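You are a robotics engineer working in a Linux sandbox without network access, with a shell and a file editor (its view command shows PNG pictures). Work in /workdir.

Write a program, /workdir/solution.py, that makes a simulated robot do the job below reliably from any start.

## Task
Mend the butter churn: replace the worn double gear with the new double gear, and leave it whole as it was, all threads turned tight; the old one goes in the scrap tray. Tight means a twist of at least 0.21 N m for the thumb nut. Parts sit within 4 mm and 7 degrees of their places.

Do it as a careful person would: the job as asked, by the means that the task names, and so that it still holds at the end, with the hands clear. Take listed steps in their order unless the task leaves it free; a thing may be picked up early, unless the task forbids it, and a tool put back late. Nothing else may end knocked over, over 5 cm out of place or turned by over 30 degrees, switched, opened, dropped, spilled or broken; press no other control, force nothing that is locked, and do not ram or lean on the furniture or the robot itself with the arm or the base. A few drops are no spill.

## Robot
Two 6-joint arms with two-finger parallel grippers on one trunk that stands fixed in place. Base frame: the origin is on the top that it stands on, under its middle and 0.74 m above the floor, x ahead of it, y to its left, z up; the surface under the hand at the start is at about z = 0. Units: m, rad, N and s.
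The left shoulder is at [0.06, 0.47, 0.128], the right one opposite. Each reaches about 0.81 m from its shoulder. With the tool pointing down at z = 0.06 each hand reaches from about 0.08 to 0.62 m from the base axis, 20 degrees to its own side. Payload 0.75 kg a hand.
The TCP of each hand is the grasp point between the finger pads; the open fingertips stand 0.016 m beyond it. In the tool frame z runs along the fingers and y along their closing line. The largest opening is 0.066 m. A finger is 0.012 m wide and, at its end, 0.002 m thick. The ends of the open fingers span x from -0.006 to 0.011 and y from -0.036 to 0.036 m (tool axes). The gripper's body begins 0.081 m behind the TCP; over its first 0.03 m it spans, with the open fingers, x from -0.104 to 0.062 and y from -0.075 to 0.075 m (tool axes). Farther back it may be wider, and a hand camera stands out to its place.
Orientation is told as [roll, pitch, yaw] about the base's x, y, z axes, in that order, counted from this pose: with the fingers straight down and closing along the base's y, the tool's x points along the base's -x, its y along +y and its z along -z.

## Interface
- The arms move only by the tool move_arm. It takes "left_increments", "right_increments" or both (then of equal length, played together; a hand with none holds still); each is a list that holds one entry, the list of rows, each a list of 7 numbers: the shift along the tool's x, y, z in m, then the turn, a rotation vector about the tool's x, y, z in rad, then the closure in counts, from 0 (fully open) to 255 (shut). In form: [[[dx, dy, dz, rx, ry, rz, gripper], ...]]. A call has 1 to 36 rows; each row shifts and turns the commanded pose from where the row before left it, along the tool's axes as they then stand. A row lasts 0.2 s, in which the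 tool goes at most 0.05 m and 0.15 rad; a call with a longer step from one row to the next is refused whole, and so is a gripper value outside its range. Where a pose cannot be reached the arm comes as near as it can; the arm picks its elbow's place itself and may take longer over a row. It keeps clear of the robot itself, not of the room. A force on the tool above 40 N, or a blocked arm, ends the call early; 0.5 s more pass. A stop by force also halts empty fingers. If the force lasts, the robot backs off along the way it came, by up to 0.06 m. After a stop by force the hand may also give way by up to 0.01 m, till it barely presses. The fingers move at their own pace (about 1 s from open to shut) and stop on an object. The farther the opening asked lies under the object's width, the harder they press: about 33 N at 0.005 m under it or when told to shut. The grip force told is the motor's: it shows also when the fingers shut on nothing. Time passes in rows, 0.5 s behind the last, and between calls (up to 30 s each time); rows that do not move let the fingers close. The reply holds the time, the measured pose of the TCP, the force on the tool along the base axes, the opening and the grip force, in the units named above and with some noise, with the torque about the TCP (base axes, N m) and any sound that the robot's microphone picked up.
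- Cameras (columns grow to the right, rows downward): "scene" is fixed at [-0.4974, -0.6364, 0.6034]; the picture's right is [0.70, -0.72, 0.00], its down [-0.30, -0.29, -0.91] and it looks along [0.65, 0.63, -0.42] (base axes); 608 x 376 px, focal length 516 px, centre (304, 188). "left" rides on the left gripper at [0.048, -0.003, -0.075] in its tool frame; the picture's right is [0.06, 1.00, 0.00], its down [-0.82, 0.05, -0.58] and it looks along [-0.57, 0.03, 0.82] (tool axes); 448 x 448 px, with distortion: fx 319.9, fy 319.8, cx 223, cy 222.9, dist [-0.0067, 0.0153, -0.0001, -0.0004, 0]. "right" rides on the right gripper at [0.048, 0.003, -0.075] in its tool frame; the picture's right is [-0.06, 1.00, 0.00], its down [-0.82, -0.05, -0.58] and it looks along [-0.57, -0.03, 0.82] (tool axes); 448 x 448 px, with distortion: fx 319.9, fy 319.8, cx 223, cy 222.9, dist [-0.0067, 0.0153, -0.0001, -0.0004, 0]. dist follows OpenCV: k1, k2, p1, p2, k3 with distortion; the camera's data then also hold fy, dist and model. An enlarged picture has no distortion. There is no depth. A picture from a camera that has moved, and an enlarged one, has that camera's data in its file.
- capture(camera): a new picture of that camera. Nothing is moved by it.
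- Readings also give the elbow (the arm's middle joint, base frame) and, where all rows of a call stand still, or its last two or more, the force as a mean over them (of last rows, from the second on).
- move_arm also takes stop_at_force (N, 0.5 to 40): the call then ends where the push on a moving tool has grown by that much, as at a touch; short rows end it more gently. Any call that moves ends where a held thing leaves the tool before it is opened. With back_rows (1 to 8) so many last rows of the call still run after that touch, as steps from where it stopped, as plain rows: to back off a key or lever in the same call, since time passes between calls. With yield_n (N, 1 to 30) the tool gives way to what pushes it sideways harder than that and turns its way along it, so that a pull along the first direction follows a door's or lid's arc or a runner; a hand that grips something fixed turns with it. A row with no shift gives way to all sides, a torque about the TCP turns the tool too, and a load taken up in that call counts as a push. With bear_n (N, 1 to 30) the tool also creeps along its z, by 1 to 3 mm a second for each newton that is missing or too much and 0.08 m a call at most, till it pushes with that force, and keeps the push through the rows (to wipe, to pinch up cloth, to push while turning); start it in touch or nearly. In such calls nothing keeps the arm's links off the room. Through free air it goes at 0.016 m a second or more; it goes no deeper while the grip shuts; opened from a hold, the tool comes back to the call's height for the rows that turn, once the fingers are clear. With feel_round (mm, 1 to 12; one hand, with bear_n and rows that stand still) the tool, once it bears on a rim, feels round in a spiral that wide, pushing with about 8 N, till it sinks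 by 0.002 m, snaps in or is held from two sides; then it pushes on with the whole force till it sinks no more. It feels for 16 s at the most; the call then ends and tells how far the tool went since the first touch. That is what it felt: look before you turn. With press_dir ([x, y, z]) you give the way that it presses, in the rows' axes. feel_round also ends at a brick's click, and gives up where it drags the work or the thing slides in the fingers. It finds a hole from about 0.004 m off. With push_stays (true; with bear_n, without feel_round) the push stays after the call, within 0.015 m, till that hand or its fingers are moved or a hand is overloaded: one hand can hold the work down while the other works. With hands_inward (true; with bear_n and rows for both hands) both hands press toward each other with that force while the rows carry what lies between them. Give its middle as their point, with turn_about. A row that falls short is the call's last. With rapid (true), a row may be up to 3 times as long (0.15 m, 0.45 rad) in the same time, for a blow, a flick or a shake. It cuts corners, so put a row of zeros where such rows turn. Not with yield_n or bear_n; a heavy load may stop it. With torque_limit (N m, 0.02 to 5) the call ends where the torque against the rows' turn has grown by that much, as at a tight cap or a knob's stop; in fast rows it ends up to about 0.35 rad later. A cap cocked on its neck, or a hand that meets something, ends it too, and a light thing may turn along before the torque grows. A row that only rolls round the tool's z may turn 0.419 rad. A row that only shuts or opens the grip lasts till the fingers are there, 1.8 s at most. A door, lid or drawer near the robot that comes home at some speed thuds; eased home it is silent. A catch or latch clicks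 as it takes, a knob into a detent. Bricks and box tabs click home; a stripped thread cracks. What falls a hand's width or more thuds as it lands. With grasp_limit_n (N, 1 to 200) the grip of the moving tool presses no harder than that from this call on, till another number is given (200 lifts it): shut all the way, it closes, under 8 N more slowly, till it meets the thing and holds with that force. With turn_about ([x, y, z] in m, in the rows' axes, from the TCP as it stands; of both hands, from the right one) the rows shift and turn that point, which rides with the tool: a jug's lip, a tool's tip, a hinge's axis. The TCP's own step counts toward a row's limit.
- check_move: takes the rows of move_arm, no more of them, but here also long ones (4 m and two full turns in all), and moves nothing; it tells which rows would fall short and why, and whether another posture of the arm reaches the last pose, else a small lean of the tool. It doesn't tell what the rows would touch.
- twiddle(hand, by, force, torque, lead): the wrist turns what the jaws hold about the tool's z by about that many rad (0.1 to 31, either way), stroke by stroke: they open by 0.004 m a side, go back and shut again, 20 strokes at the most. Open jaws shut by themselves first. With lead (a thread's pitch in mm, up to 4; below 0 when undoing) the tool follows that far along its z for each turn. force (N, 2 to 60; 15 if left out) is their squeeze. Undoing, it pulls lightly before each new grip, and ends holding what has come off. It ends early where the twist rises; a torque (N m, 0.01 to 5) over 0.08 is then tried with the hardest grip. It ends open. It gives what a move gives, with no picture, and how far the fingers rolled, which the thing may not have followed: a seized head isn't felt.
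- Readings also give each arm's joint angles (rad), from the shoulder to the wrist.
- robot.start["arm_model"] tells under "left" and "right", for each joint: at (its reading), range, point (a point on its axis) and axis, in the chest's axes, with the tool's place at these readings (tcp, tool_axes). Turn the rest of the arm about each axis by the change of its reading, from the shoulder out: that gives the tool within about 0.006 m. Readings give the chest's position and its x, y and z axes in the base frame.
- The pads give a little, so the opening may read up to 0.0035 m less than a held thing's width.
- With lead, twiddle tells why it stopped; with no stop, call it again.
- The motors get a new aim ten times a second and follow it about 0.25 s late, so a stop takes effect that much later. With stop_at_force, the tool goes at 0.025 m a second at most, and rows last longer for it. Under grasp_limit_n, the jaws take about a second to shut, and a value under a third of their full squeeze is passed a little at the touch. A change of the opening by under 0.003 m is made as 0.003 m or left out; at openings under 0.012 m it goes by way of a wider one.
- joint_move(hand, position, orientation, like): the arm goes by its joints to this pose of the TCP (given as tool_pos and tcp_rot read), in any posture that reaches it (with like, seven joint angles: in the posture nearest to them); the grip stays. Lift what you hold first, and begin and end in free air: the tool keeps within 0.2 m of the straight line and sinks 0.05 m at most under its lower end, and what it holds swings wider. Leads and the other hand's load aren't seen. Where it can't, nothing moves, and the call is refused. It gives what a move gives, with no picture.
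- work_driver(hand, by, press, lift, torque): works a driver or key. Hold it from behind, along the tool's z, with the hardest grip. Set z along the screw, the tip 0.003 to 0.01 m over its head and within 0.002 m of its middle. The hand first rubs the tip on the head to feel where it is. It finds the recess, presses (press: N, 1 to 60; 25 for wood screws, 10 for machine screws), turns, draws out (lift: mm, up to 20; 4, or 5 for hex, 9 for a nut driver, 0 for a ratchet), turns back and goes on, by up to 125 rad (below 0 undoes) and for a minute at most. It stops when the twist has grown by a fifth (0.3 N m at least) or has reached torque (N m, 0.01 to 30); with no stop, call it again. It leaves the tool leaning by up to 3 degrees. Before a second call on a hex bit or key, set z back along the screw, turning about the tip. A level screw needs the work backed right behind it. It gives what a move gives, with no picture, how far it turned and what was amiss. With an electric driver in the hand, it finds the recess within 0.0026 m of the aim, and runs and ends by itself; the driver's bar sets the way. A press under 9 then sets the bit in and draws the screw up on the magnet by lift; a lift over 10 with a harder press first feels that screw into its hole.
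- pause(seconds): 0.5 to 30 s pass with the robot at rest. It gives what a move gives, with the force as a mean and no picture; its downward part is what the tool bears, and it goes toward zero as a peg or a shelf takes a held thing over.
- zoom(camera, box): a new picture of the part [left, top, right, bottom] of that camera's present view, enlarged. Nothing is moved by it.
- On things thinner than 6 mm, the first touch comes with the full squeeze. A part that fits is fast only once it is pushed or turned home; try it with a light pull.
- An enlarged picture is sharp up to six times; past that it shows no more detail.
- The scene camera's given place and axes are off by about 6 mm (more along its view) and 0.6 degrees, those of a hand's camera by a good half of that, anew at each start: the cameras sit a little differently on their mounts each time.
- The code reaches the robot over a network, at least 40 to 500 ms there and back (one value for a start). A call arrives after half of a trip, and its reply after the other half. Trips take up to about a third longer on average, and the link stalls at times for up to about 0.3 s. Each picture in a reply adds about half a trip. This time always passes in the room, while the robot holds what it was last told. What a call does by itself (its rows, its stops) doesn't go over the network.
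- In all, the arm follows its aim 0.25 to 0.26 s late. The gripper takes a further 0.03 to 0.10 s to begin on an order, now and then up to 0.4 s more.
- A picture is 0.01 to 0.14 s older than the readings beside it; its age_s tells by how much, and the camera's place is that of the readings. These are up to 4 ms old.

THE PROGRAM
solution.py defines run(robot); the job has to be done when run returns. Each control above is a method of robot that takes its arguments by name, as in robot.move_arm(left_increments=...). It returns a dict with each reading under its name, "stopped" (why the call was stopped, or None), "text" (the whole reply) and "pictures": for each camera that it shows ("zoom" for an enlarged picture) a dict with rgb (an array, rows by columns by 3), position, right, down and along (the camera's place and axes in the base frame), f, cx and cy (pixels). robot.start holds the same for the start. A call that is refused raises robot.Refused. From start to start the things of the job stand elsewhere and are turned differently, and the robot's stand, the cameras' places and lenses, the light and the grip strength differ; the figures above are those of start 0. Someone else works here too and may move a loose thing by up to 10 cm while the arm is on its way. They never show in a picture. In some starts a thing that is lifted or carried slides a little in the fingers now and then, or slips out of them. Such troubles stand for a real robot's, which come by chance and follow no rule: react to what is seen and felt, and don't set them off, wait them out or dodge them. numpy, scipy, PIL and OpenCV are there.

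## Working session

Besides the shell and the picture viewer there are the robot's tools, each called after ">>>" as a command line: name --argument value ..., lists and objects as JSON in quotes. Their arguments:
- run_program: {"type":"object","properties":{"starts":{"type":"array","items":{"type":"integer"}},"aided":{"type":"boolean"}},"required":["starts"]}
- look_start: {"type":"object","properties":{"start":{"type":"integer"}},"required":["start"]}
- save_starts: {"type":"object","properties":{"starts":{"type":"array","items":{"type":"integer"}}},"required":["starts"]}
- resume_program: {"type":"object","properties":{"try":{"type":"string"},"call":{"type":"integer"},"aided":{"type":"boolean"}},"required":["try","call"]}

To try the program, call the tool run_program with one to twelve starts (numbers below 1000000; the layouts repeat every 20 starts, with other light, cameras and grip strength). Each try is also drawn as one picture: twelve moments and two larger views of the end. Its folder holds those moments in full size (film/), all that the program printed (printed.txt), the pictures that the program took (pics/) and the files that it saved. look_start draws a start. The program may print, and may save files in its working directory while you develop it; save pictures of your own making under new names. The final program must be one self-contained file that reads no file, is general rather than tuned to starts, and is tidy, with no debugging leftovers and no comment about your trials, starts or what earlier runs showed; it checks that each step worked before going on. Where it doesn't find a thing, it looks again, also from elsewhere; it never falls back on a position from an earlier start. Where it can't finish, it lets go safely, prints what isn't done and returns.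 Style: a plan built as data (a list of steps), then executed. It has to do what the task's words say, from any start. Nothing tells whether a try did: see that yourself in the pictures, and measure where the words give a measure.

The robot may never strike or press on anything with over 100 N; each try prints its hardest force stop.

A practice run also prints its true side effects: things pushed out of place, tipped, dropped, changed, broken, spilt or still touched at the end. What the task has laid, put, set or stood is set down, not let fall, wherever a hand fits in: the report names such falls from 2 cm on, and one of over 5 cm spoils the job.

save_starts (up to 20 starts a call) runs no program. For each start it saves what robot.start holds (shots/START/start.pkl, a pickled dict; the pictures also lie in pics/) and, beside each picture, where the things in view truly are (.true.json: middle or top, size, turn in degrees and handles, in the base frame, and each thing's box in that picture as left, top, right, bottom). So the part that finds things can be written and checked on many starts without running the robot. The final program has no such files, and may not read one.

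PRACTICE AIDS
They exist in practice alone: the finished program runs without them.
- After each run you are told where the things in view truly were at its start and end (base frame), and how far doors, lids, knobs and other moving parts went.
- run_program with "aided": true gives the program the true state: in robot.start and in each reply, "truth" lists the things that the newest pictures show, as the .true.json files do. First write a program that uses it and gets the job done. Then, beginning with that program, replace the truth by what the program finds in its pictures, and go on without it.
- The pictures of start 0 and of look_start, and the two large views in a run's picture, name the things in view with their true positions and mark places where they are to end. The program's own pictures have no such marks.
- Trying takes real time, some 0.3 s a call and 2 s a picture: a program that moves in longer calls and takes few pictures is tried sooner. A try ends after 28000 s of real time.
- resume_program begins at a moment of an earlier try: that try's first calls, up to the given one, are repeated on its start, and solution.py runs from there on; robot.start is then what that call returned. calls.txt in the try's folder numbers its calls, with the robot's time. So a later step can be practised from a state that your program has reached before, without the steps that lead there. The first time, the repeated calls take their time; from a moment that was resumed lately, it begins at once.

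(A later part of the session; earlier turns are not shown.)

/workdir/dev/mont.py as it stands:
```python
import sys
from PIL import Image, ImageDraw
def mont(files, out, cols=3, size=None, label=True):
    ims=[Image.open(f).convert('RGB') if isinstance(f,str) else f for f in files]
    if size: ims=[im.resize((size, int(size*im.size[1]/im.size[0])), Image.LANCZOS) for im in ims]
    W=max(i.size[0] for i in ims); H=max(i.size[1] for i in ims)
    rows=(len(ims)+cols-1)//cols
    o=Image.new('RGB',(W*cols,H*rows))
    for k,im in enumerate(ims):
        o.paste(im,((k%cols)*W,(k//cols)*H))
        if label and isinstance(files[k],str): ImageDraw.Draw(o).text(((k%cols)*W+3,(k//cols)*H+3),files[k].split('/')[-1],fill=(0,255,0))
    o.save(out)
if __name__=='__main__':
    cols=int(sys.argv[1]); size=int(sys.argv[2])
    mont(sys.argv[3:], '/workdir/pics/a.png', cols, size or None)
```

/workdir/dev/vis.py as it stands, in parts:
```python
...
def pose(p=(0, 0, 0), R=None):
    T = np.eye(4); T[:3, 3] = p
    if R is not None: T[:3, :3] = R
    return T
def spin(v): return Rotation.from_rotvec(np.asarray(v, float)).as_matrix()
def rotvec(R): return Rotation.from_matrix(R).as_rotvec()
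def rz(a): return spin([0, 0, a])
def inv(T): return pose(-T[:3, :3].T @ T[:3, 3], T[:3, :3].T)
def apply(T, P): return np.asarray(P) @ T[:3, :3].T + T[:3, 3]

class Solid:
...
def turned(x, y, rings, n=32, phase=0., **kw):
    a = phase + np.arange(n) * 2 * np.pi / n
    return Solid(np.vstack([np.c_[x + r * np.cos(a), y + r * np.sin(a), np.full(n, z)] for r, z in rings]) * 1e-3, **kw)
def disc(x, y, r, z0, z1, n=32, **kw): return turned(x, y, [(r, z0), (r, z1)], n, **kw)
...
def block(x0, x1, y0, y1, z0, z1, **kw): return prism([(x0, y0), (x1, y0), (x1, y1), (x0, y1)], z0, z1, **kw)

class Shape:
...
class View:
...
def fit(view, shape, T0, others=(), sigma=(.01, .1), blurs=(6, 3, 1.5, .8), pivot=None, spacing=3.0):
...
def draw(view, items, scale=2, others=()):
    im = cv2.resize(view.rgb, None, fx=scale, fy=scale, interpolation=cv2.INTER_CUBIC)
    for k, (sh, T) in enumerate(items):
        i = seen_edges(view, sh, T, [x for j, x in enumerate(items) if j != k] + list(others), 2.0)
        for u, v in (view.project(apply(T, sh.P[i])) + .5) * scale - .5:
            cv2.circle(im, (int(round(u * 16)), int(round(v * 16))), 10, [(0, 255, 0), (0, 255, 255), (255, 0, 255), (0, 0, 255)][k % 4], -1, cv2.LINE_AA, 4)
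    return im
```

```bash
cd /workdir/dev; cat > kin.py <<'EOF'
from vis import *
class Chain:
    def __init__(self, start, side):
        m = start['arm_model'][side]
        self.used = [k for k, a in enumerate(m['axis']) if np.any(a)]
        C = pose(start['chest position'], np.array(start['chest axes']).T)
        self.at = np.array(m['at'])[self.used]
        self.range = np.array(m['range'])[self.used]
        self.points = apply(C, np.array(m['point'])[self.used])
        self.axes = np.array(m['axis'])[self.used] @ C[:3, :3].T
        self.axes /= np.linalg.norm(self.axes, axis=1)[:, None]
        self.tool = C @ pose(m['tcp'], Rotation.from_matrix(np.array(m['tool_axes']).T).as_matrix())
    def forward(self, q):
        T = np.eye(4); P = []; A = []
        for p, a, R in zip(self.points, self.axes, Rotation.from_rotvec(self.axes * (q - self.at)[:, None]).as_matrix()):
            P.append(apply(T, p)); A.append(T[:3, :3] @ a)
            T = T @ pose(p - R @ p, R)
        T = T @ self.tool
        P, A = np.array(P), np.array(A)
        return T, np.vstack([np.cross(A, T[:3, 3] - P).T, A.T]), P
    def solve(self, goal, q):
        q = np.array(q, float)
        for _ in range(40):
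            T, J, _ = self.forward(q)
            e = np.r_[goal[:3, 3] - T[:3, 3], rotvec(goal[:3, :3] @ T[:3, :3].T)]
            if np.abs(e).max() < 2e-5: return q
            d = np.linalg.solve(J.T @ J + 1e-5 * np.eye(6), J.T @ e)
            q += d * min(1, .4 / np.abs(d).max())
        return None
EOF
cat > t4.py <<'EOF'
import pickle
from kin import *
np.set_printoptions(precision=2,suppress=True,linewidth=160)
r=pickle.load(open('../shots/0/start.pkl','rb'))
c=Chain(r,'right')
for pitch in (0,15,30):
  print('pitch',pitch)
  for z in (.016,.05,.1,.15,.18,.2,.22,.25,.28,.3,.33,.36,.4):
    ok=[]; q=c.at.copy()
    for rng in (np.arange(.3,.8,.005),np.arange(.3,0.02,-.005)):
        q=c.at.copy()
        for d in rng:
            a=np.radians(36)
            G=pose([.06+d*np.cos(a),-.47+d*np.sin(a),z],rz(a)@spin([0,-np.radians(pitch),0])@np.diag([-1.,1,-1]))
            q2=c.solve(G,q)
            if q2 is None or (q2<c.range[:,0]).any() or (q2>c.range[:,1]).any(): break
            q=q2; ok.append(d)
    print(z,round(min(ok),3),round(max(ok),3),end=' | ') if ok else 0
  print()
EOF
python3 t4.py
```

```text
pitch 0
0.016 0.025 0.595 | 0.05 0.025 0.59 | 0.1 0.025 0.58 | 0.15 0.025 0.56 | 0.18 0.025 0.55 | 0.2 0.025 0.54 | 0.22 0.025 0.53 | 0.25 0.025 0.51 | 0.28 0.025 0.49 | 0.3 0.025 0.475 | 0.33 0.04 0.445 | 0.36 0.075 0.41 | 0.4 0.165 0.32 | 
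pitch 15
0.016 0.035 0.65 | 0.05 0.025 0.645 | 0.1 0.025 0.63 | 0.15 0.025 0.615 | 0.18 0.025 0.605 | 0.2 0.025 0.595 | 0.22 0.025 0.585 | 0.25 0.025 0.565 | 0.28 0.025 0.545 | 0.3 0.025 0.535 | 0.33 0.025 0.51 | 0.36 0.025 0.48 | 0.4 0.045 0.44 | 
pitch 30
0.016 0.135 0.7 | 0.05 0.075 0.695 | 0.1 0.05 0.685 | 0.15 0.025 0.67 | 0.18 0.025 0.66 | 0.2 0.025 0.65 | 0.22 0.025 0.64 | 0.25 0.025 0.625 | 0.28 0.025 0.61 | 0.3 0.025 0.595 | 0.33 0.025 0.575 | 0.36 0.025 0.55 | 0.4 0.025 0.51 | 
```

```bash
cd /workdir/dev; cat > lib1.py <<'EOF'
import pickle
from PIL import Image
np.set_printoptions(precision=2, suppress=True, linewidth=170)
FLIP = np.diag([-1., 1., -1.])
LOG = []
def dump(): pickle.dump(LOG, open('log.pkl', 'wb'))
def notes(r): return [l for l in r['text'].split('\n') if not l.startswith(('left_', 'right_', 'chest', 'clock', 'truth')) and 'joints allow' not in l]
def truth(r, name):
    return [x for x in r['truth'] if x['name'] == name]
def keep(sh, m):
    for k in ('P','T','N1','N2','L','K','sharp'): setattr(sh, k, getattr(sh, k)[m])
def finger_shape(w):
    S = []
    lv = [(16, -2.45, 7.65, -.1, 1.5), (-7.5, -10.6, 12.35, 2.36, 11.7), (-44.5, -24.9, 18.4, 6.4, 30.5)]
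    for s in (-1, 1):
        c = [np.array([(x, s * (y + w * 500), z) for x in (a, b) for y in (i, o)]) * 1e-3 for z, a, b, i, o in lv]
        S += [Solid(np.vstack(c[:2])), Solid(np.vstack(c[1:]))]
        S += [block(-28, 26, s * (w * 500 + 6.4), s * (w * 500 + 40), -66, -42, drawn=False)]
    sh = Shape(S); sh.sharp[:] = False
    keep(sh, (np.abs(sh.P[:, 2] + .0075) > 1e-5) & (sh.P[:, 2] > -.038))
    return sh
def diff(A, B, p=(0, 0, 0)):
    return np.r_[(apply(A, p) - apply(B, p)) * 1e3, np.degrees(rotvec(A[:3, :3] @ B[:3, :3].T))]
class Hand:
    def __init__(s, robot, side):
        s.robot, s.side = robot, side
        s.take(robot.start)
        s.g = 0
    def calibrate(s, given=None, mount=None):
        if given is not None:
            s.given, s.mount = np.array(given), np.array(mount); return
        v = View(s.robot.capture(camera=s.side)['pictures'][s.side])
        s.given = v.T = inv(s.T) @ v.T
        sh = finger_shape(s.w)
        T, sc, _ = max((fit(v, sh, pose([x, y, 0]), sigma=(.004, .008), blurs=(6, 4, 2, 1, .8), pivot=[0, 0, .016]) for x in (-.005, 0, .005) for y in (-.003, .003)), key=lambda a: a[1])
        s.mount = inv(T) @ s.given
        print('calib', sc, diff(T, np.eye(4)))
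    def take(s, r):
        s.r = r
        s.T = pose(r[s.side + '_tool_pos'], Rotation.from_euler('xyz', r[s.side + '_tcp_rot']).as_matrix() @ FLIP)
        s.w = r[s.side + '_gripper_width']; s.F = np.array(r[s.side + '_contact_force']); s.q = np.array(r[s.side + '_joint angles'])
        LOG.append(('move', {k: v for k, v in r.items() if k != 'pictures'}))
        return r
    def show(s, tag):
        r = s.r
        print(tag, 't', r['clock'], 'p', s.T[:3, 3] * 1e3, 'F', s.F, 'M', r[s.side + '_moment'], 'w %.1f' % (s.w * 1e3), 'gf', r[s.side + '_grip_force'], r['stopped'] or '', notes(r) or '')
    def rows(s, G, step=.03, turn=.12):
        rv = rotvec(s.T[:3, :3].T @ G[:3, :3]); d = G[:3, 3] - s.T[:3, 3]
        n = max(1, int(np.ceil(max(np.linalg.norm(d) / step, np.linalg.norm(rv) / turn))))
        return [[*map(float, (s.T[:3, :3] @ spin(rv * k / n)).T @ d / n), *map(float, rv / n), s.g] for k in range(n)]
    def send(s, rows, **kw):
        for i in range(0, len(rows), 36):
            s.take(s.robot.move_arm(**{s.side + '_increments': [rows[i:i + 36]]}, **kw))
        return s.r
    def go(s, G, step=.03, turn=.12, **kw): return s.send(s.rows(G, step, turn), **kw)
    def settle(s, G, tol=.0004, n=6, quiet=True):
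        for k in range(n):
            s.go(G)
            e = diff(s.T, G)
            if not quiet: print('   settle', e)
            if np.linalg.norm(e[:3]) < tol * 1e3 and np.linalg.norm(e[3:]) < .5: break
        return e
    def grip(s, w, **kw):
        s.g = int(np.clip(round(255 * (1 - w / .066)), 0, 255))
        return s.send([[0, 0, 0, 0, 0, 0, s.g]], **kw)
    def look(s, box=None):
        r = s.robot.zoom(camera=s.side, box=box) if box else s.robot.capture(camera=s.side)
        pic = r['pictures']['zoom' if box else s.side]
        v = View(pic)
        s.T = v.T @ inv(s.given)
        v.T = s.T @ s.mount
        v.fingers = (finger_shape(s.w), s.T.copy())
        v.truth = r.get('truth')
        LOG.append(('pic', dict(pic=pic, T=v.T, tool=s.T.copy(), w=s.w, q=s.q, truth=v.truth, side=s.side)))
        return v
def churn(nuts=(-72, 72), top=True):
    S = [block(-97, 97, -68, 68, 0, 18)]
    S += [disc(0, 0, 56, 134, 142), block(-72, 72, -13, 13, 134, 142), disc(72, 0, 13, 134, 142), disc(-72, 0, 13, 134, 142)]
    for x in (-72, 72):
        S += [disc(x, 0, 7, 18, 134), disc(x, 0, 4, 142, 191, drawn=False)]
    for x in nuts: S += [disc(x, 0, 10, 178, 182), disc(x, 0, 14.7, 182, 193)]
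    if top:
        S += [disc(0, 0, 18, 170, 178), block(-72, 72, -13, 13, 170, 178), disc(72, 0, 13, 170, 178), disc(-72, 0, 13, 170, 178), disc(72, 0, 11, 142, 170), disc(-72, 0, 11, 142, 170)]
        S += [disc(0, 0, 15, 178, 187), block(-11, 11, -11, 11, 187, 203), turned(0, 0, [(11, 203), (11, 216), (9, 218)])]
        S += [turned(0, -28, [(10.5, 187), (12.5, 189), (12.5, 202), (10.5, 204)]), block(-6, 6, -20, 49, 193, 199), turned(0, 41, [(6, 199), (9, 204), (9, 224), (5, 229)]), disc(0, 0, 23.5, 154, 164, drawn=False)]
    S += [disc(0, -32.5, 21.5, 142, 152, drawn=False), disc(0, -32.5, 11.5, 152, 164, drawn=False), disc(0, 0, 50, 22, 134, drawn=False)]
    return Shape(S)
def at(C, p, yaw): return C @ pose(np.array(p) * 1e-3, rz(np.radians(yaw)) @ FLIP)
NPIC = [0]
def save(v, items):
    NPIC[0] += 1
    Image.fromarray(draw(v, items, 1)).save('ov%02d.png' % NPIC[0])
def track(h, sh, C, blurs=(6, 4, 2, 1, .8), tag='', box=None, pivot=(0, 0, .18)):
    v = h.look(box)
    T, sc, _ = fit(v, sh, C, [v.fingers], blurs=blurs, pivot=pivot)
    print('  track', tag, 'sc %.2f' % sc, 'change', diff(T, C, pivot), 'tool in obj', (inv(T) @ h.T)[:3, 3] * 1e3, np.degrees(Rotation.from_matrix((inv(T) @ h.T)[:3, :3] @ FLIP).as_euler('xyz')))
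    save(v, [(sh, T), v.fingers])
    LOG[-1][1]['fit'] = T
    return T
EOF
cat > e4.py <<'EOF'
def run(robot):
    h = Hand(robot, 'right'); h.calibrate()
    t = truth(robot.start, 'churn frame')[0]
    C = pose([*t['centre'][:2], 0], rz(np.radians(t['yaw'])))
    sh = churn()
    h.go(at(C, [0, -50, 300], 110)); h.show('over')
    C = track(h, sh, C, (16, 12, 8, 6, 4, 2, 1))
    for k in range(1):
        print(h.settle(at(C, [72, 0, 235], 160), quiet=False))
        C = track(h, sh, C)
    h.grip(.046)
    print(h.settle(at(C, [72, 0, 215], 160), quiet=False))
    C = track(h, sh, C)
    print(h.settle(at(C, [72, 0, 198], 160), quiet=False))
    C = track(h, sh, C)
    print(h.settle(at(C, [72, 0, 198], 160), quiet=False))
    C = track(h, sh, C)
    print('GIVEN', h.given.tolist(), h.mount.tolist(), C.tolist())
    h.grip(0); h.show('grip')
    C = track(h, sh, C)
    for k in range(2):
        h.take(robot.twiddle(hand='right', by=-6.28, force=30, lead=-1.25)); h.show('tw')
        print([(x['centre'], x['yaw']) for x in truth(h.r, 'thumb nut')])
        C = track(h, sh, C)
        print([(x['centre'], x['yaw']) for x in LOG[-1][1]['truth'] if x['name'] == 'thumb nut'])
    dump()
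EOF
cat > mk.sh <<'EOF'
#!/bin/bash
cd /workdir/dev; cat vis.py lib1.py "$@" > ../solution.py
EOF
chmod +x mk.sh; ./mk.sh e4.py
```

```text
(no output)
```

>>> run_program --starts '[17]' --aided true

```text
start 17: the program ran to its end; ended at 99 s after 34 calls; force stops 0; side effects: none; picture: runs/007_start17/film.png
truly, at the start (base frame, m): churn frame middle [0.112, -0.23, 0.096], turned -71.0 degrees; churn jar middle [0.112, -0.23, 0.078], turned -71.0 degrees; churn paddle middle [0.112, -0.23, 0.094], turned -71.0 degrees; gear plate middle [0.112, -0.23, 0.148], turned -71.0 degrees; new double gear middle [0.142, 0.153, 0.011], turned -140.0 degrees; crank gear middle [0.112, -0.23, 0.183], turned -71.0 degrees; gear bridge middle [0.112, -0.23, 0.16], turned -71.0 degrees; churn crank middle [0.116, -0.229, 0.208], turned -71.0 degrees; crank cap middle [0.112, -0.23, 0.211], turned -71.0 degrees; thumb nut middle [0.088, -0.162, 0.186], turned -71.0 degrees; thumb nut middle [0.136, -0.298, 0.186], turned -71.0 degrees; worn double gear middle [0.081, -0.241, 0.153], turned -71.0 degrees; churn scrap top [0.194, -0.016, 0.004], turned 149.0 degrees; window gable middle [0.32, 0.575, 0.073], turned 90.0 degrees; door gable middle [0.38, 0.575, 0.073], turned 90.0 degrees; leaflet middle [0.436, -0.205, 0.133], turned -99.0 degrees
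truly, at the end (base frame, m): churn frame middle [0.112, -0.23, 0.096], turned -71.0 degrees; churn jar middle [0.112, -0.23, 0.078], turned -71.0 degrees; churn paddle middle [0.112, -0.23, 0.094], turned -71.0 degrees; gear plate middle [0.112, -0.23, 0.148], turned -71.0 degrees; new double gear middle [0.142, 0.153, 0.011], turned -140.0 degrees; crank gear middle [0.112, -0.23, 0.183], turned -71.0 degrees; gear bridge middle [0.112, -0.23, 0.16], turned -71.0 degrees; crank collar middle [0.112, -0.23, 0.183], turned -71.0 degrees; churn crank middle [0.116, -0.229, 0.208], turned -71.0 degrees; crank cap middle [0.112, -0.23, 0.211], turned -71.0 degrees; thumb nut middle [0.088, -0.162, 0.186], turned -71.0 degrees; thumb nut middle [0.136, -0.298, 0.188], turned -78.0 degrees; worn double gear middle [0.081, -0.241, 0.153], turned -71.0 degrees; churn scrap top [0.194, -0.016, 0.004], turned 149.0 degrees; window gable middle [0.32, 0.575, 0.073], turned 90.0 degrees; door gable middle [0.38, 0.575, 0.073], turned 90.0 degrees
]
   settle [-0.41 -0.71 -2.32 -0.57  0.41  0.16]
[-0.41 -0.71 -2.32 -0.57  0.41  0.16]
  track  sc 0.76 change [ 0.66  0.11  0.16 -0.03 -0.03 -0.12] tool in obj [ 71.31  -1.06 195.73] [  0.28   0.48 160.2 ]
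   settle [ 0.78 -1.08 -2.13 -0.54  0.45 -0.29]
   settle [-0.32 -0.48  0.17 -0.04  0.03  0.11]
   settle [-0.22 -0.38  0.47  0.02 -0.09  0.23]
   settle [ 0.18 -0.18  0.77  0.08 -0.09  0.  ]
   settle [ 0.38  0.32  0.87  0.25 -0.15 -0.11]
   settle [ 0.48  0.42  0.87  0.25 -0.15 -0.11]
[ 0.48  0.42  0.87  0.25 -0.15 -0.11]
  track  sc 0.76 change [ 0.12  0.07 -0.38 -0.03  0.03 -0.03] tool in obj [ 70.58   0.55 199.42] [ -0.37  -0.37 159.91]
GIVEN [[-0.05899122246149917, -0.8162797943680631, -0.5746366965126141, 0.048562251096430975], [0.9982562606253763, -0.049456918380416826, -0.032225011195547035, 0.003139561762501575], [-0.0021151346856070623, -0.5755356726830623, 0.8177739392243535, -0.07339714517872364], [0.0, 0.0, 0.0, 1.0]] [[-0.05534349014175762, -0.8139036139908306, -0.5783580251294118, 0.04585047022773426], [0.9984662276445481, -0.044235385827416165, -0.03329298565711555, 0.0012733791456817022], [0.0015133909588892235, -0.579313505602419, 0.8151034117671458, -0.07610240969299754], [0.0, 0.0, 0.0, 1.0]] [[0.31322998125433726, 0.9490924066855451, 0.03332540195176724, 0.10636036700000598], [-0.9496772989101683, 0.3130401073069524, 0.010905005820216659, -0.23512991142796233], [-8.232918419923605e-05, -0.035064152479294876, 0.999385060140892, 0.00010192128913461451], [0.0, 0.0, 0.0, 1.0]]
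grip t 25.1 p [ 135.7 -301.   199.3] F [ 1.9 -1.6  0.2] M [0.1, 0.24, 0.01] w 28.5 gf 32.8  
  track  sc 0.76 change [-0.04 -0.09  0.02  0.01 -0.02  0.07] tool in obj [ 70.45   0.4  199.5 ] [ -0.33  -0.36 159.87]
tw t 61.4 p [ 135.5 -303.4  199.9] F [0.3 0.  0.2] M [0.02, 0.0, -0.01] w 44.2 gf 0.2  ['fingers rolled: -6.283', 'strokes: 4']
[([0.088, -0.162, 0.186], -71.0), ([0.136, -0.298, 0.187], -76.0)]
  track  sc 0.76 change [ 0.11  0.41  0.15 -0.13  0.02  0.03] tool in obj [ 73.1   -0.59 199.96] [ -0.33  -0.89 158.26]
[([0.088, -0.162, 0.186], -71.0), ([0.136, -0.298, 0.187], -76.0)]
tw t 98.3 p [ 135.8 -304.5  200.8] F [0.1 0.4 1. ] M [0.0, -0.01, 0.0] w 44.1 gf 0.1  ['fingers rolled: -6.283', 'strokes: 4']
[([0.088, -0.162, 0.186], -71.0), ([0.136, -0.298, 0.188], -78.0)]
  track  sc 0.72 change [-0.21 -0.09 -0.13 -0.06  0.04  0.15] tool in obj [ 74.16  -0.91 200.73] [ -0.54  -0.9  156.45]
[([0.088, -0.162, 0.186], -71.0), ([0.136, -0.298, 0.188], -78.0)]
```

```bash
cd /workdir/runs/007_start17; head -28 printed.txt | cut -c1-190; python3 /workdir/dev/mont.py 3 0 ov01.png ov02.png ov03.png ov05.png ov06.png ov08.png
```

```text
calib 0.9915611814345991 [ 3.05  2.    2.91 -0.22  0.25  0.21]
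over t 3.0 p [  64.4 -247.8  300.7] F [-0.2  0.4  0. ] M [-0.02, -0.05, 0.0] w 66.0 gf 0.0  
  track  sc 0.77 change [  0.13 -10.98  -1.5   -1.5    1.09  -0.4 ] tool in obj [ -7.09 -50.51 301.12] [  0.3   -2.42 110.33]
   settle [ 0.15  1.77 -1.91 -0.76  0.34 -0.16]
   settle [ 0.05  0.17 -0.01  0.09  0.03  0.37]
[ 0.05  0.17 -0.01  0.09  0.03  0.37]
  track  sc 0.78 change [-0.77  7.13  1.12  1.05  0.87 -0.07] tool in obj [ 76.82  -1.55 235.34] [ -1.08   0.8  160.32]
   settle [ 0.14 -1.26  2.17  0.25 -0.47  0.14]
   settle [-0.16  0.14  0.47  0.27  0.16 -0.26]
   settle [-0.36  0.34 -0.23  0.1   0.16 -0.26]
   settle [-0.16  0.24 -0.33 -0.02  0.05  0.02]
   settle [ 0.14 -0.06 -0.53  0.04  0.05  0.25]
   settle [ 0.14 -0.06 -0.63  0.04  0.05  0.25]
[ 0.14 -0.06 -0.63  0.04  0.05  0.25]
  track  sc 0.77 change [ 0.22  0.5   0.6  -0.13 -0.06 -0.14] tool in obj [ 71.3    0.17 213.78] [ -0.11  -0.19 160.36]
   settle [ 0.59 -1.81  1.68 -0.29  0.   -0.12]
   settle [ 0.49 -0.31  0.08  0.1  -0.12 -0.12]
   settle [ 0.39 -0.51 -0.72  0.05 -0.12 -0.12]
   settle [-0.51 -0.21 -0.92  0.05 -0.12 -0.12]
   settle [-0.51 -0.11 -1.12 -0.    0.11  0.39]
   settle [-0.41 -0.71 -2.32 -0.57  0.41  0.16]
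[-0.41 -0.71 -2.32 -0.57  0.41  0.16]
  track  sc 0.76 change [ 0.66  0.11  0.16 -0.03 -0.03 -0.12] tool in obj [ 71.31  -1.06 195.73] [  0.28   0.48 160.2 ]
   settle [ 0.78 -1.08 -2.13 -0.54  0.45 -0.29]
   settle [-0.32 -0.48  0.17 -0.04  0.03  0.11]
   settle [-0.22 -0.38  0.47  0.02 -0.09  0.23]
   settle [ 0.18 -0.18  0.77  0.08 -0.09  0.  ]
   settle [ 0.38  0.32  0.87  0.25 -0.15 -0.11]
```

View /workdir/pics/a.png

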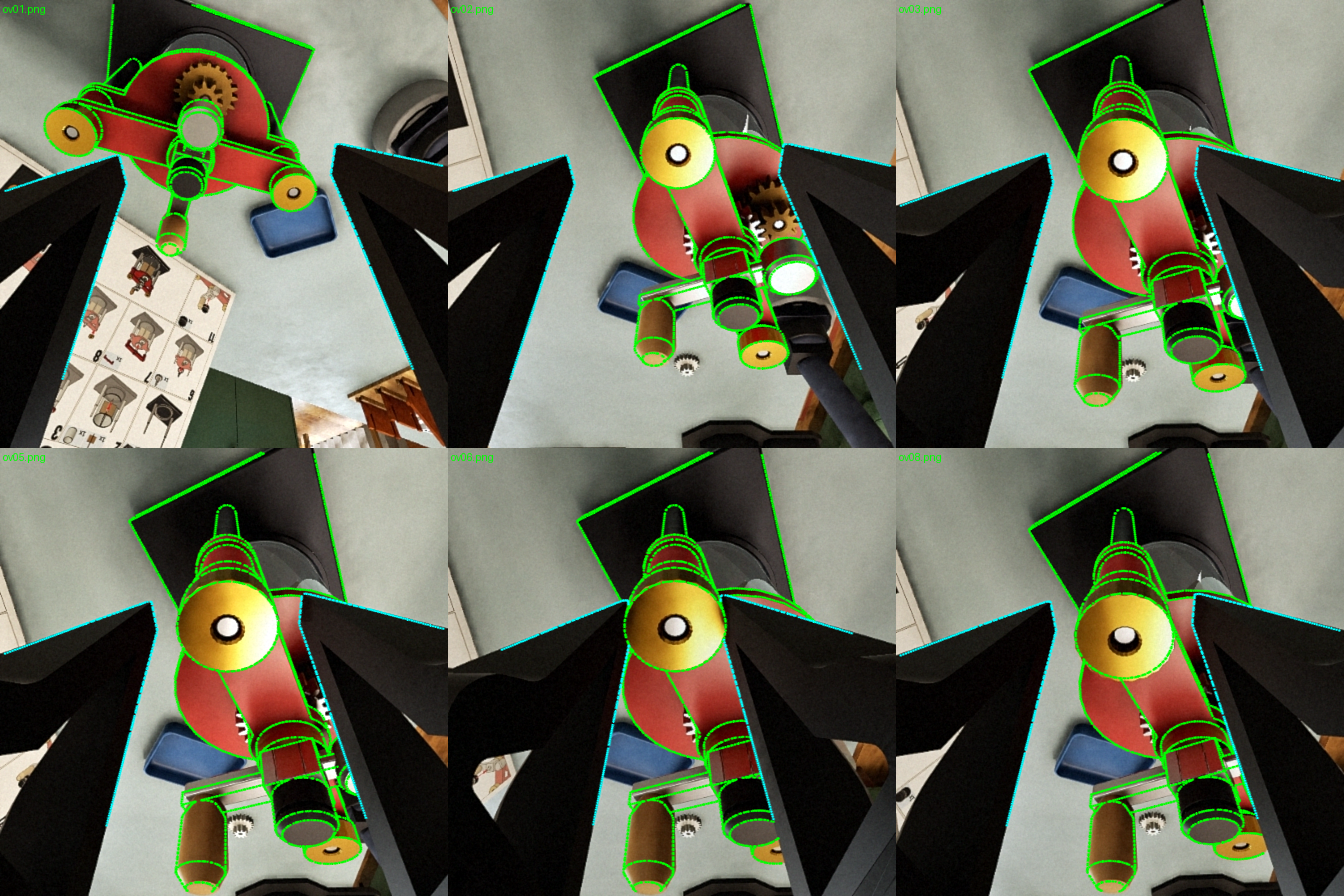

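```bash
cd /workdir/dev; cat > e5.py <<'EOF'
import time
def run(robot):
    h = Hand(robot, 'right')
    cmd = h.T.copy(); rec = []
    def to(G, hold=0, tag=''):
        nonlocal cmd
        h.T = cmd; rows = h.rows(G) + [[0] * 7] * hold
        t = time.time(); h.send(rows); cmd = G.copy()
        rec.append((tag, G.copy(), h.T.copy(), h.F, h.r['clock'], time.time() - t, h.r.get('right_mean force'), h.r['right_moment']))
    rng = np.random.default_rng(0)
    for base in ([.2, -.3, .33], [.14, -.1, .29]):
        G = pose(base, rz(1.0) @ FLIP); to(G, tag='far')
        for k in range(4): to(G, tag='wait')
        to(G, 30, 'longwait')
        for ax in range(3):
            for d in [1] * 8 + [-1] * 12 + [4]:
                G = pose(np.eye(3)[ax] * d * 1e-3) @ G; to(G, tag='s%d' % ax)
        for k in range(25):
            G = pose(base + rng.normal(0, .008, 3), spin(rng.normal(0, .02, 3)) @ rz(1.0) @ FLIP); to(G, tag='rand')
    pickle.dump((rec, {k: v for k, v in robot.start.items() if k != 'pictures'}), open('rec.pkl', 'wb'))
    print('real', sum(r[5] for r in rec), 'sim', rec[-1][4], len(rec))
EOF
./mk.sh e5.py
```

```text
(no output)
```

>>> run_program --starts '[16,4]'

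```text
start 16: the program ran to its end; ended at 196 s after 188 calls; force stops 0; side effects: none; picture: runs/008_start16/film.png
truly, at the start (base frame, m): churn frame middle [0.064, -0.24, 0.096], turned -73.0 degrees; churn jar middle [0.064, -0.24, 0.078], turned -73.0 degrees; churn paddle middle [0.064, -0.24, 0.094], turned -73.0 degrees; gear plate middle [0.064, -0.24, 0.148], turned -73.0 degrees; new double gear middle [0.221, 0.149, 0.011], turned 24.0 degrees; crank gear middle [0.064, -0.24, 0.183], turned -73.0 degrees; gear bridge middle [0.064, -0.24, 0.16], turned -73.0 degrees; crank collar middle [0.064, -0.24, 0.183], turned -73.0 degrees; churn crank middle [0.068, -0.239, 0.208], turned -73.0 degrees; crank cap middle [0.064, -0.24, 0.211], turned -73.0 degrees; thumb nut middle [0.043, -0.172, 0.186], turned -73.0 degrees; thumb nut middle [0.085, -0.309, 0.186], turned -73.0 degrees; worn double gear middle [0.033, -0.25, 0.153], turned -73.0 degrees; churn scrap top [0.12, 0.11, 0.004], turned -83.0 degrees; window gable middle [0.32, 0.575, 0.073], turned 90.0 degrees; door gable middle [0.38, 0.575, 0.073], turned 90.0 degrees
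truly, at the end (base frame, m): churn frame middle [0.064, -0.24, 0.096], turned -73.0 degrees; churn jar middle [0.064, -0.24, 0.078], turned -73.0 degrees; churn paddle middle [0.064, -0.24, 0.094], turned -73.0 degrees; gear plate middle [0.064, -0.24, 0.148], turned -73.0 degrees; new double gear middle [0.221, 0.149, 0.011], turned 24.0 degrees; crank gear middle [0.064, -0.24, 0.183], turned -73.0 degrees; gear bridge middle [0.064, -0.24, 0.16], turned -73.0 degrees; crank collar middle [0.064, -0.24, 0.183], turned -73.0 degrees; churn crank middle [0.068, -0.239, 0.208], turned -73.0 degrees; crank cap middle [0.064, -0.24, 0.211], turned -73.0 degrees; thumb nut middle [0.043, -0.172, 0.186], turned -73.0 degrees; thumb nut middle [0.085, -0.309, 0.186], turned -73.0 degrees; worn double gear middle [0.033, -0.25, 0.153], turned -73.0 degrees; churn scrap top [0.12, 0.11, 0.004], turned -83.0 degrees; window gable middle [0.32, 0.575, 0.073], turned 90.0 degrees; door gable middle [0.38, 0.575, 0.073], turned 90.0 degrees
real 155.90055656433105 sim 195.4 188

start 4: the program ran to its end; ended at 191 s after 188 calls; force stops 0; side effects: none; picture: runs/008_start4/film.png
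truly, at the start (base frame, m): churn frame middle [0.027, -0.202, 0.096], turned -74.0 degrees; churn jar middle [0.027, -0.202, 0.078], turned -74.0 degrees; churn paddle middle [0.027, -0.202, 0.094], turned -74.0 degrees; gear plate middle [0.027, -0.202, 0.148], turned -74.0 degrees; new double gear middle [0.166, 0.026, 0.011], turned -160.0 degrees; crank gear middle [0.027, -0.202, 0.183], turned -74.0 degrees; gear bridge middle [0.027, -0.202, 0.16], turned -74.0 degrees; crank collar middle [0.027, -0.202, 0.183], turned -74.0 degrees; churn crank middle [0.031, -0.2, 0.208], turned -74.0 degrees; crank cap middle [0.027, -0.202, 0.211], turned -74.0 degrees; thumb nut middle [0.007, -0.132, 0.186], turned -74.0 degrees; thumb nut middle [0.047, -0.271, 0.186], turned -74.0 degrees; worn double gear middle [-0.005, -0.211, 0.153], turned -74.0 degrees; leaflet middle [0.38, -0.319, 0.133], turned -78.0 degrees; door gable middle [0.33, 0.525, 0.073], turned 90.0 degrees; window gable middle [0.27, 0.525, 0.073], turned 90.0 degrees
truly, at the end (base frame, m): churn frame middle [0.027, -0.202, 0.096], turned -74.0 degrees; churn jar middle [0.027, -0.202, 0.078], turned -74.0 degrees; churn paddle middle [0.027, -0.202, 0.094], turned -74.0 degrees; gear plate middle [0.027, -0.202, 0.148], turned -74.0 degrees; new double gear middle [0.166, 0.026, 0.011], turned -160.0 degrees; crank gear middle [0.027, -0.202, 0.183], turned -74.0 degrees; gear bridge middle [0.027, -0.202, 0.16], turned -74.0 degrees; crank collar middle [0.027, -0.202, 0.183], turned -74.0 degrees; churn crank middle [0.031, -0.2, 0.208], turned -74.0 degrees; crank cap middle [0.027, -0.202, 0.211], turned -74.0 degrees; thumb nut middle [0.007, -0.132, 0.186], turned -74.0 degrees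; thumb nut middle [0.047, -0.271, 0.186], turned -74.0 degrees; worn double gear middle [-0.005, -0.211, 0.153], turned -74.0 degrees; churn scrap top [0.289, 0.086, 0.004], turned 81.0 degrees; door gable middle [0.33, 0.525, 0.073], turned 90.0 degrees; window gable middle [0.27, 0.525, 0.073], turned 90.0 degrees
real 154.23256969451904 sim 190.7 188
```

```bash
cd /workdir/dev; cat > t5.py <<'EOF'
import pickle,sys,glob
from kin import *
np.set_printoptions(precision=1,suppress=True,linewidth=170)
for n,f in enumerate(sorted(glob.glob('../runs/*/rec.pkl'))):
    rec,st=pickle.load(open(f,'rb')); c=Chain(st,'right'); q=c.at; print(f)
    prev=None; D=[]
    for k,(tag,G,T,F,clock,dt,mf,M) in enumerate(rec):
        qc=c.solve(G,q); qm=c.solve(T,qc); q=qc
        if prev is not None:
            if n==0 and (k<7 or 48<=k<69): print(tag,clock,'lag',(qc-qm)*1e3,'moved',(qm-prev)*1e3,'e',(T-G)[:3,3]*1e3,F)
            if tag=='rand': D.append((qc-qm,qm-prev,k>len(rec)/2))
        prev=qm
    for half in (0,1):
        lag=np.array([d[0] for d in D if d[2]==half])*1e3; mv=np.array([d[1] for d in D if d[2]==half])*1e3
        for j in range(6):
            print(' j',j,'pos %.1f+-%.1f neg %.1f+-%.1f'%(lag[mv[:,j]>3,j].mean(),lag[mv[:,j]>3,j].std(),lag[mv[:,j]<-3,j].mean(),lag[mv[:,j]<-3,j].std()),end=';')
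        print()
EOF
python3 t5.py
```

```text
../runs/008_start16/rec.pkl
wait 3.4 lag [ -6.2  -5.6   5.1   6.8  -2.8 -10.9] moved [ 0.5 -1.   0.4  0.   0.6  0.5] e [0.6 0.9 0.2] [0.9 1.2 0.1]
wait 4.4 lag [ -6.2  -5.5   4.7   6.8  -2.5 -10.9] moved [-0.  -0.1  0.4  0.  -0.3  0. ] e [0.6 0.9 0.1] [0.5 0.7 1.9]
wait 5.3 lag [-5.4 -5.   3.9  5.7 -2.3 -8.5] moved [-0.8 -0.5  0.7  1.  -0.2 -2.5] e [0.5 0.8 0. ] [2.3 0.2 1.3]
wait 6.3 lag [-3.6 -5.2  4.   3.6 -2.5 -7.4] moved [-1.8  0.1 -0.1  2.1  0.2 -1.1] e [0.5 0.8 0. ] [1.1 0.9 1.8]
longwait 13.3 lag [-4.5 -3.   0.9  3.6 -1.6 -8.3] moved [ 0.9 -2.2  3.1  0.  -1.   0.9] e [ 0.   0.5 -0.4] [0.8 0.6 1.1]
s0 14.2 lag [ -8.5  -0.1  -1.3   4.6  -1.1 -10. ] moved [ 0.5 -0.9  0.7 -0.9 -0.9 -1.8] e [-1.   0.4 -0.4] [-0.6  0.7 -0.3]
s2 54.5 lag [-3.   6.1 -7.2  4.   3.6 -3.6] moved [ 2.3 -0.1  0.1 -0.   0.   2.3] e [-0.7 -1.  -0.7] [-0.5 -0.9 -0.2]
s2 55.4 lag [ -4.1   5.8 -10.6   4.    7.2  -4.7] moved [ 1.1  1.4 -1.1 -0.  -0.3  1.1] e [-0.6 -0.5 -1.7] [-1.1 -0.9 -1.7]
s2 56.4 lag [ -7.3   5.1 -10.    4.2   5.4  -7.8] moved [ 3.2  1.9 -5.  -0.2  5.1  3.1] e [-1.2 -0.2 -1.7] [-1.2 -1.  -1.5]
s2 57.3 lag [ -6.2   5.1 -12.2   4.5   5.5  -6.7] moved [-1.   1.2 -2.3 -0.2  3.1 -1.1] e [-1.1 -0.5 -2.3] [-0.6 -1.1 -1.5]
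s2 58.3 lag [-7.   5.4 -9.2  4.2  4.3 -7.5] moved [ 0.8  0.8 -7.4  0.2  4.6  0.9] e [-1.3 -0.4 -1.4] [-1.1 -0.2 -1.5]
s2 59.2 lag [-6.2  4.3 -8.7  4.2  4.9 -6.6] moved [-0.9  2.3 -5.  -0.   2.7 -0.9] e [-0.9 -0.2 -1.5] [-0.6 -1.3 -2.3]
s2 60.1 lag [ -6.6   5.3 -12.4   4.5   5.5  -7. ] moved [ 0.4  0.2 -0.9 -0.2  2.7  0.3] e [-1.2 -0.5 -2.3] [-0.6 -2.  -1.5]
s2 61.1 lag [-6.4  4.  -9.6  4.3  6.  -6.9] moved [-0.2  2.5 -7.3  0.2  2.8 -0.1] e [-0.8  0.  -1.8] [-0.6 -1.7 -1.7]
s2 62.2 lag [-6.7  2.3 -4.   4.3  2.1 -7.2] moved [ 0.3  0.5 -1.1 -0.   0.6  0.3] e [-0.8  0.1 -0.6] [-1.1 -1.6 -1.2]
s2 63.1 lag [-5.5  1.9 -0.   3.   0.5 -6.5] moved [-1.2 -0.7  0.6  1.3 -1.7 -0.7] e [-0.7  0.2  0.4] [0.  0.2 1.1]
s2 64.0 lag [-5.   0.6  3.5  2.8 -0.7 -5.9] moved [-0.6  0.1  1.   0.1 -2.1 -0.5] e [-0.4  0.4  1.1] [0.2 0.4 0.7]
s2 65.0 lag [-4.8 -1.1  7.3  2.8 -2.9 -5.8] moved [-0.1  0.5  0.7  0.  -1.2 -0.1] e [-0.2  0.6  1.8] [0.3 1.  1.9]
s2 66.0 lag [-5.6 -1.4  5.   2.8 -0.3 -6.6] moved [ 0.8 -0.8  6.7  0.  -5.9  0.8] e [-0.1  1.   1.1] [1.5 0.3 1.7]
s2 67.0 lag [-7.  -3.   2.   4.5 -0.5 -6.5] moved [ 1.4  0.5  7.5 -1.6 -3.1 -0.2] e [-0.1  1.  -0.1] [0.9 0.3 1.9]
s2 67.9 lag [-4.2 -3.   4.8  4.2 -1.4 -3.8] moved [-2.8 -1.2  1.7  0.2 -2.5 -2.7] e [0.4 0.7 0.7] [1.  1.2 2.1]
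s2 68.8 lag [-4.4 -4.   3.5  4.5 -1.  -3.8] moved [ 0.2 -0.1  5.8 -0.2 -3.7  0.1] e [0.5 0.8 0.1] [0.7 1.  1.6]
s2 69.8 lag [-4.3 -5.2  6.9  4.5 -3.2 -3.8] moved [-0.1  0.1  1.   0.  -1.1 -0. ] e [0.6 0.9 0.8] [0.5 1.4 1.8]
s2 70.8 lag [-4.3 -6.5  5.8  4.5 -0.8 -3.8] moved [ 0.   0.2  5.5  0.  -5.7  0.1] e [1.  1.4 0.2] [0.9 1.9 2. ]
s2 71.7 lag [-3.6 -5.9  3.5  4.6 -0.2 -3.1] moved [-0.8 -1.7  6.7 -0.1 -3.9 -0.8] e [ 1.   1.1 -0.3] [0.7 1.5 2.4]
s2 72.6 lag [-5.  -5.7  3.7  4.4  0.4 -4.6] moved [ 1.5 -1.3  4.2  0.1 -3.9  1.5] e [ 0.8  1.4 -0.2] [1.7 1.5 2.3]
s2 73.6 lag [ -4.9  -1.9 -11.9   5.2   6.3  -4.1] moved [-0.2  0.6 -1.8 -0.7  7.3 -0.5] e [ 0.2  0.4 -3.8] [-0.2 -0.8 -1.3]
 j 0 pos -4.4+-3.8 neg -9.5+-4.6; j 1 pos 7.4+-2.1 neg -5.5+-2.3; j 2 pos 4.3+-2.1 neg -11.2+-2.7; j 3 pos 11.3+-1.4 neg 2.8+-2.5; j 4 pos 4.3+-3.4 neg -1.6+-2.6; j 5 pos -1.6+-4.0 neg -7.8+-4.8;
 j 0 pos -3.2+-2.8 neg -6.8+-2.2; j 1 pos -0.4+-2.3 neg -23.0+-4.3; j 2 pos 9.6+-5.7 neg -8.4+-6.5; j 3 pos 14.9+-2.5 neg 7.1+-2.5; j 4 pos 3.5+-3.6 neg -6.7+-3.4; j 5 pos 1.4+-2.5 neg -6.0+-3.0;
../runs/008_start4/rec.pkl
 j 0 pos -6.5+-4.9 neg -9.9+-5.8; j 1 pos 6.3+-3.8 neg -10.8+-3.5; j 2 pos 6.2+-4.1 neg -7.8+-5.5; j 3 pos 11.7+-2.6 neg 4.8+-2.9; j 4 pos 3.8+-3.8 neg -5.0+-4.4; j 5 pos -2.9+-4.5 neg -8.7+-5.7;
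 j 0 pos -3.0+-3.5 neg -6.5+-3.1; j 1 pos -0.3+-7.5 neg -24.1+-3.2; j 2 pos 6.4+-4.9 neg -11.0+-5.7; j 3 pos 14.6+-1.7 neg 6.6+-2.1; j 4 pos 4.6+-2.8 neg -7.5+-3.8; j 5 pos 1.3+-3.7 neg -6.2+-3.8;
```

```bash
cd /workdir/dev; tail -4 ../runs/007_start17/calls.txt; grep GIVEN ../runs/007_start17/printed.txt | sed 's/GIVEN /GIVEN, MOUNT, C0 = /; s/\]\] \[\[/]], [[/g' > st17.py; cat > e6.py <<'EOF'
import time, os
def nutshape():
    return Shape([disc(0, 0, 10, 0, 4), disc(0, 0, 14.7, 4, 15)], rings=[(0, 0, 5.3, 15)])
def run(robot):
    print(os.getcwd(), os.path.exists('/workdir/dev/vis.py'), list(robot.start.keys()))
    h = Hand(robot, 'right'); h.calibrate(GIVEN, MOUNT); C = np.array(C0)
    sh = churn(nuts=(-72,)); ns = nutshape(); z = 180.5
    h.g = int(255 * (1 - .042 / .066)); gopen = h.g
    def roll(a, dz, g):
        n = int(np.ceil(abs(a) / .41))
        return [[0, 0, 0, 0, 0, a / n, g] for k in range(n)] if not dz else [[0, 0, dz / n, 0, 0, a / n, g] for k in range(n)]
    h.send(roll(2.9 - h.q[6], 0, gopen)); h.show('wound')
    for k in range(11):
        t = time.time()
        v = h.look()
        N0 = C @ pose([.072, 0, z * 1e-3])
        C, sc, _ = fit(v, sh, C, [v.fingers, (ns, N0)], pivot=(0, 0, .18))
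        N, sc2, _ = fit(v, ns, C @ pose([.072, 0, (z + 1) * 1e-3]), [v.fingers, (sh, C)], sigma=(.003, .01), blurs=(3, 2, 1, .8))
        z = (inv(C) @ N)[2, 3] * 1e3
        save(v, [(sh, C), (ns, N), v.fingers])
        print(k, 'sc %.2f %.2f' % (sc, sc2), 'nut', (inv(C) @ N)[:3, 3] * 1e3, 'tool', (inv(C) @ h.T)[:3, 3] * 1e3, [(x['centre'], x['yaw'], x['tilt']) for x in v.truth if x['name'] == 'thumb nut' and x['centre'][1] < -.2], 'real %.1f' % (time.time() - t))
        G = C @ pose([.072, 0, (z + 20) * 1e-3]); d = h.T[:3, :3].T @ (G[:3, 3] - h.T[:3, 3])
        t = time.time()
        h.send([[*map(float, d), 0, 0, 0, gopen], [0, 0, 0, 0, 0, 0, 255]] + roll(-5.8, -.0011, 255)); h.show('   turned')
        h.send([[0, 0, 0, 0, 0, 0, gopen]] + roll(5.8, 0, gopen)); print('   real', time.time() - t, h.r['clock'], notes(h.r))
    dump()
EOF
./mk.sh st17.py e6.py
```

```text
31 61.4 s twiddle
32 61.5 s capture
33 98.3 s twiddle
34 98.4 s capture
```

>>> resume_program --try "007_start17" --call 33 --aided true

```text
start 17: the program ran to its end; ended at 199 s after 34 calls; force stops 0; side effects: none; picture: runs/009_start17/film.png
truly, at the start (base frame, m): churn frame middle [0.112, -0.23, 0.096], turned -71.0 degrees; churn jar middle [0.112, -0.23, 0.078], turned -71.0 degrees; churn paddle middle [0.112, -0.23, 0.094], turned -71.0 degrees; gear plate middle [0.112, -0.23, 0.148], turned -71.0 degrees; new double gear middle [0.142, 0.153, 0.011], turned -140.0 degrees; crank gear middle [0.112, -0.23, 0.183], turned -71.0 degrees; gear bridge middle [0.112, -0.23, 0.16], turned -71.0 degrees; churn crank middle [0.116, -0.229, 0.208], turned -71.0 degrees; crank cap middle [0.112, -0.23, 0.211], turned -71.0 degrees; thumb nut middle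 [0.088, -0.162, 0.186], turned -71.0 degrees; thumb nut middle [0.136, -0.298, 0.186], turned -71.0 degrees; worn double gear middle [0.081, -0.241, 0.153], turned -71.0 degrees; churn scrap top [0.194, -0.016, 0.004], turned 149.0 degrees; window gable middle [0.32, 0.575, 0.073], turned 90.0 degrees; door gable middle [0.38, 0.575, 0.073], turned 90.0 degrees; leaflet middle [0.436, -0.205, 0.133], turned -99.0 degrees
truly, at the end (base frame, m): churn frame middle [0.112, -0.23, 0.096], turned -71.0 degrees; churn jar middle [0.112, -0.23, 0.078], turned -71.0 degrees; churn paddle middle [0.112, -0.23, 0.094], turned -71.0 degrees; gear plate middle [0.112, -0.23, 0.148], turned -71.0 degrees; new double gear middle [0.142, 0.153, 0.011], turned -140.0 degrees; crank gear middle [0.112, -0.23, 0.183], turned -71.0 degrees; gear bridge middle [0.112, -0.23, 0.16], turned -71.0 degrees; crank collar middle [0.112, -0.23, 0.183], turned -71.0 degrees; churn crank middle [0.116, -0.229, 0.208], turned -71.0 degrees; crank cap middle [0.112, -0.23, 0.211], turned -71.0 degrees; thumb nut middle [0.088, -0.162, 0.186], turned -71.0 degrees; thumb nut middle [0.136, -0.299, 0.193], turned -41.0 degrees; worn double gear middle [0.081, -0.241, 0.153], turned -71.0 degrees; churn scrap top [0.194, -0.016, 0.004], turned 149.0 degrees; window gable middle [0.32, 0.575, 0.073], turned 90.0 degrees; door gable middle [0.38, 0.575, 0.073], turned 90.0 degrees
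72.45  -0.23 181.25] tool [ 71.55  -0.5  200.89] [([0.136, -0.298, 0.189], -110.0, 0)] real 0.8
   turned t 114.8 p [ 135.5 -303.6  201.8] F [ 0.3  2.4 -5. ] M [0.22, 0.11, -0.04] w 28.2 gf 33.1  
   real 27.423132181167603 119.6 []
2 sc 0.93 0.81 nut [ 72.49  -0.2  182.25] tool [ 72.48   0.04 201.9 ] [([0.136, -0.298, 0.19], -143.0, 0)] real 0.7
   turned t 124.5 p [ 135.1 -304.3  203.4] F [-0.3 -1.1 -4.6] M [0.1, 0.04, -0.02] w 28.1 gf 33.4  
   real 27.172425270080566 129.0 []
3 sc 0.95 0.87 nut [ 72.45  -0.18 183.53] tool [ 72.42   0.06 203.83] [([0.136, -0.298, 0.191], -174.0, 0)] real 0.8
   turned t 133.8 p [ 135.1 -304.   204.9] F [-1.3 -1.6  0.8] M [0.18, 0.21, -0.02] w 28.1 gf 32.7  
   real 23.12615466117859 137.8 []
4 sc 0.94 0.82 nut [ 72.36  -0.23 184.57] tool [ 72.35  -0.14 205.34] [([0.136, -0.298, 0.193], 156.0, 0)] real 0.9
   turned t 142.6 p [ 135.2 -304.3  206. ] F [-0.2 -0.2 -0.4] M [0.05, -0.01, -0.01] w 28.1 gf 33.2  
   real 25.156816244125366 146.6 []
5 sc 0.92 0.76 nut [ 72.75  -0.09 184.93] tool [ 70.75  -0.15 206.16] [([0.136, -0.298, 0.193], 127.0, 0)] real 0.7
   turned t 151.4 p [ 136.  -303.9  206.7] F [ 0.1  2.4 -0.5] M [-0.02, 0.05, 0.01] w 28.2 gf 33.2  
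   real 28.006794452667236 155.4 []
6 sc 0.94 0.82 nut [ 72.67  -0.15 185.11] tool [ 72.16   0.52 206.68] [([0.136, -0.299, 0.193], 99.0, 0)] real 0.8
   turned t 160.0 p [ 135.8 -303.8  207. ] F [ 0.2  0.  -0.8] M [0.01, 0.0, -0.01] w 28.6 gf 33.1  
   real 33.0278639793396 164.2 []
7 sc 0.94 0.82 nut [ 72.41   0.24 184.9 ] tool [ 71.84   0.24 206.8 ] [([0.136, -0.298, 0.193], 72.0, 0)] real 0.7
   turned t 168.9 p [ 135.2 -304.   207.4] F [-0.5  0.1  1.6] M [0.0, 0.02, -0.01] w 28.7 gf 32.7  
   real 32.37633275985718 173.0 []
8 sc 0.97 0.81 nut [ 72.18  -0.19 185.17] tool [ 72.48   0.47 206.46] [([0.136, -0.298, 0.193], 43.0, 0)] real 0.8
   turned t 177.6 p [ 134.9 -304.2  206.9] F [-0.6 -2.4  0.3] M [0.04, 0.02, 0.01] w 28.8 gf 33.4  
   real 29.38766884803772 181.6 []
9 sc 0.93 0.81 nut [ 72.05  -0.02 185.01] tool [ 72.1   -0.61 207.05] [([0.136, -0.298, 0.193], 15.0, 0)] real 0.8
   turned t 186.2 p [ 135.3 -303.9  207.2] F [-1.1 -0.9  2.1] M [-0.04, -0.01, 0.0] w 28.9 gf 33.2  
   real 29.06461811065674 190.2 []
10 sc 0.92 0.83 nut [ 72.08   0.19 185.08] tool [ 71.14   0.22 206.48] [([0.136, -0.298, 0.193], -12.0, 0)] real 0.7
   turned t 194.8 p [ 135.3 -304.   206.6] F [ 0.3  1.  -1.2] M [0.01, -0.02, -0.01] w 28.9 gf 32.8  
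   real 28.120078563690186 198.8 []
```

```bash
cd /workdir/runs/009_start17; head -6 printed.txt | cut -c1-900; python3 /workdir/dev/mont.py 3 0 ov01.png ov05.png ov11.png
```

```text
/workdir/runs/009_start17 True ['stopped', 'text', 'clock', 'left_tool_pos', 'left_tcp_rot', 'left_contact_force', 'left_mean force', 'left_moment', 'left_gripper_width', 'left_grip_force', 'left_joint angles', 'left_elbow', 'right_tool_pos', 'right_tcp_rot', 'right_contact_force', 'right_mean force', 'right_moment', 'right_gripper_width', 'right_grip_force', 'right_joint angles', 'right_elbow', 'chest position', 'chest axes', 'fingers rolled', 'strokes', 'truth', 'pictures', 'arm_model']
wound t 100.9 p [ 135.6 -304.4  200.7] F [ 0.2  0.  -0.2] M [-0.06, 0.04, 0.01] w 41.1 gf 0.0  
0 sc 0.95 0.77 nut [ 72.54  -0.25 179.94] tool [ 72.11   0.05 200.67] [([0.136, -0.298, 0.188], -78.0, 0)] real 0.9
   turned t 105.8 p [ 135.6 -304.1  201.2] F [ 0.5 -0.5  1.7] M [0.18, 0.16, -0.04] w 28.5 gf 32.5  
   real 22.52544903755188 110.0 []
1 sc 0.95 0.80 nut [ 72.45  -0.23 181.25] tool [ 71.55  -0.5  200.89] [([0.136, -0.298, 0.189], -110.0, 0)] real 0.8
```

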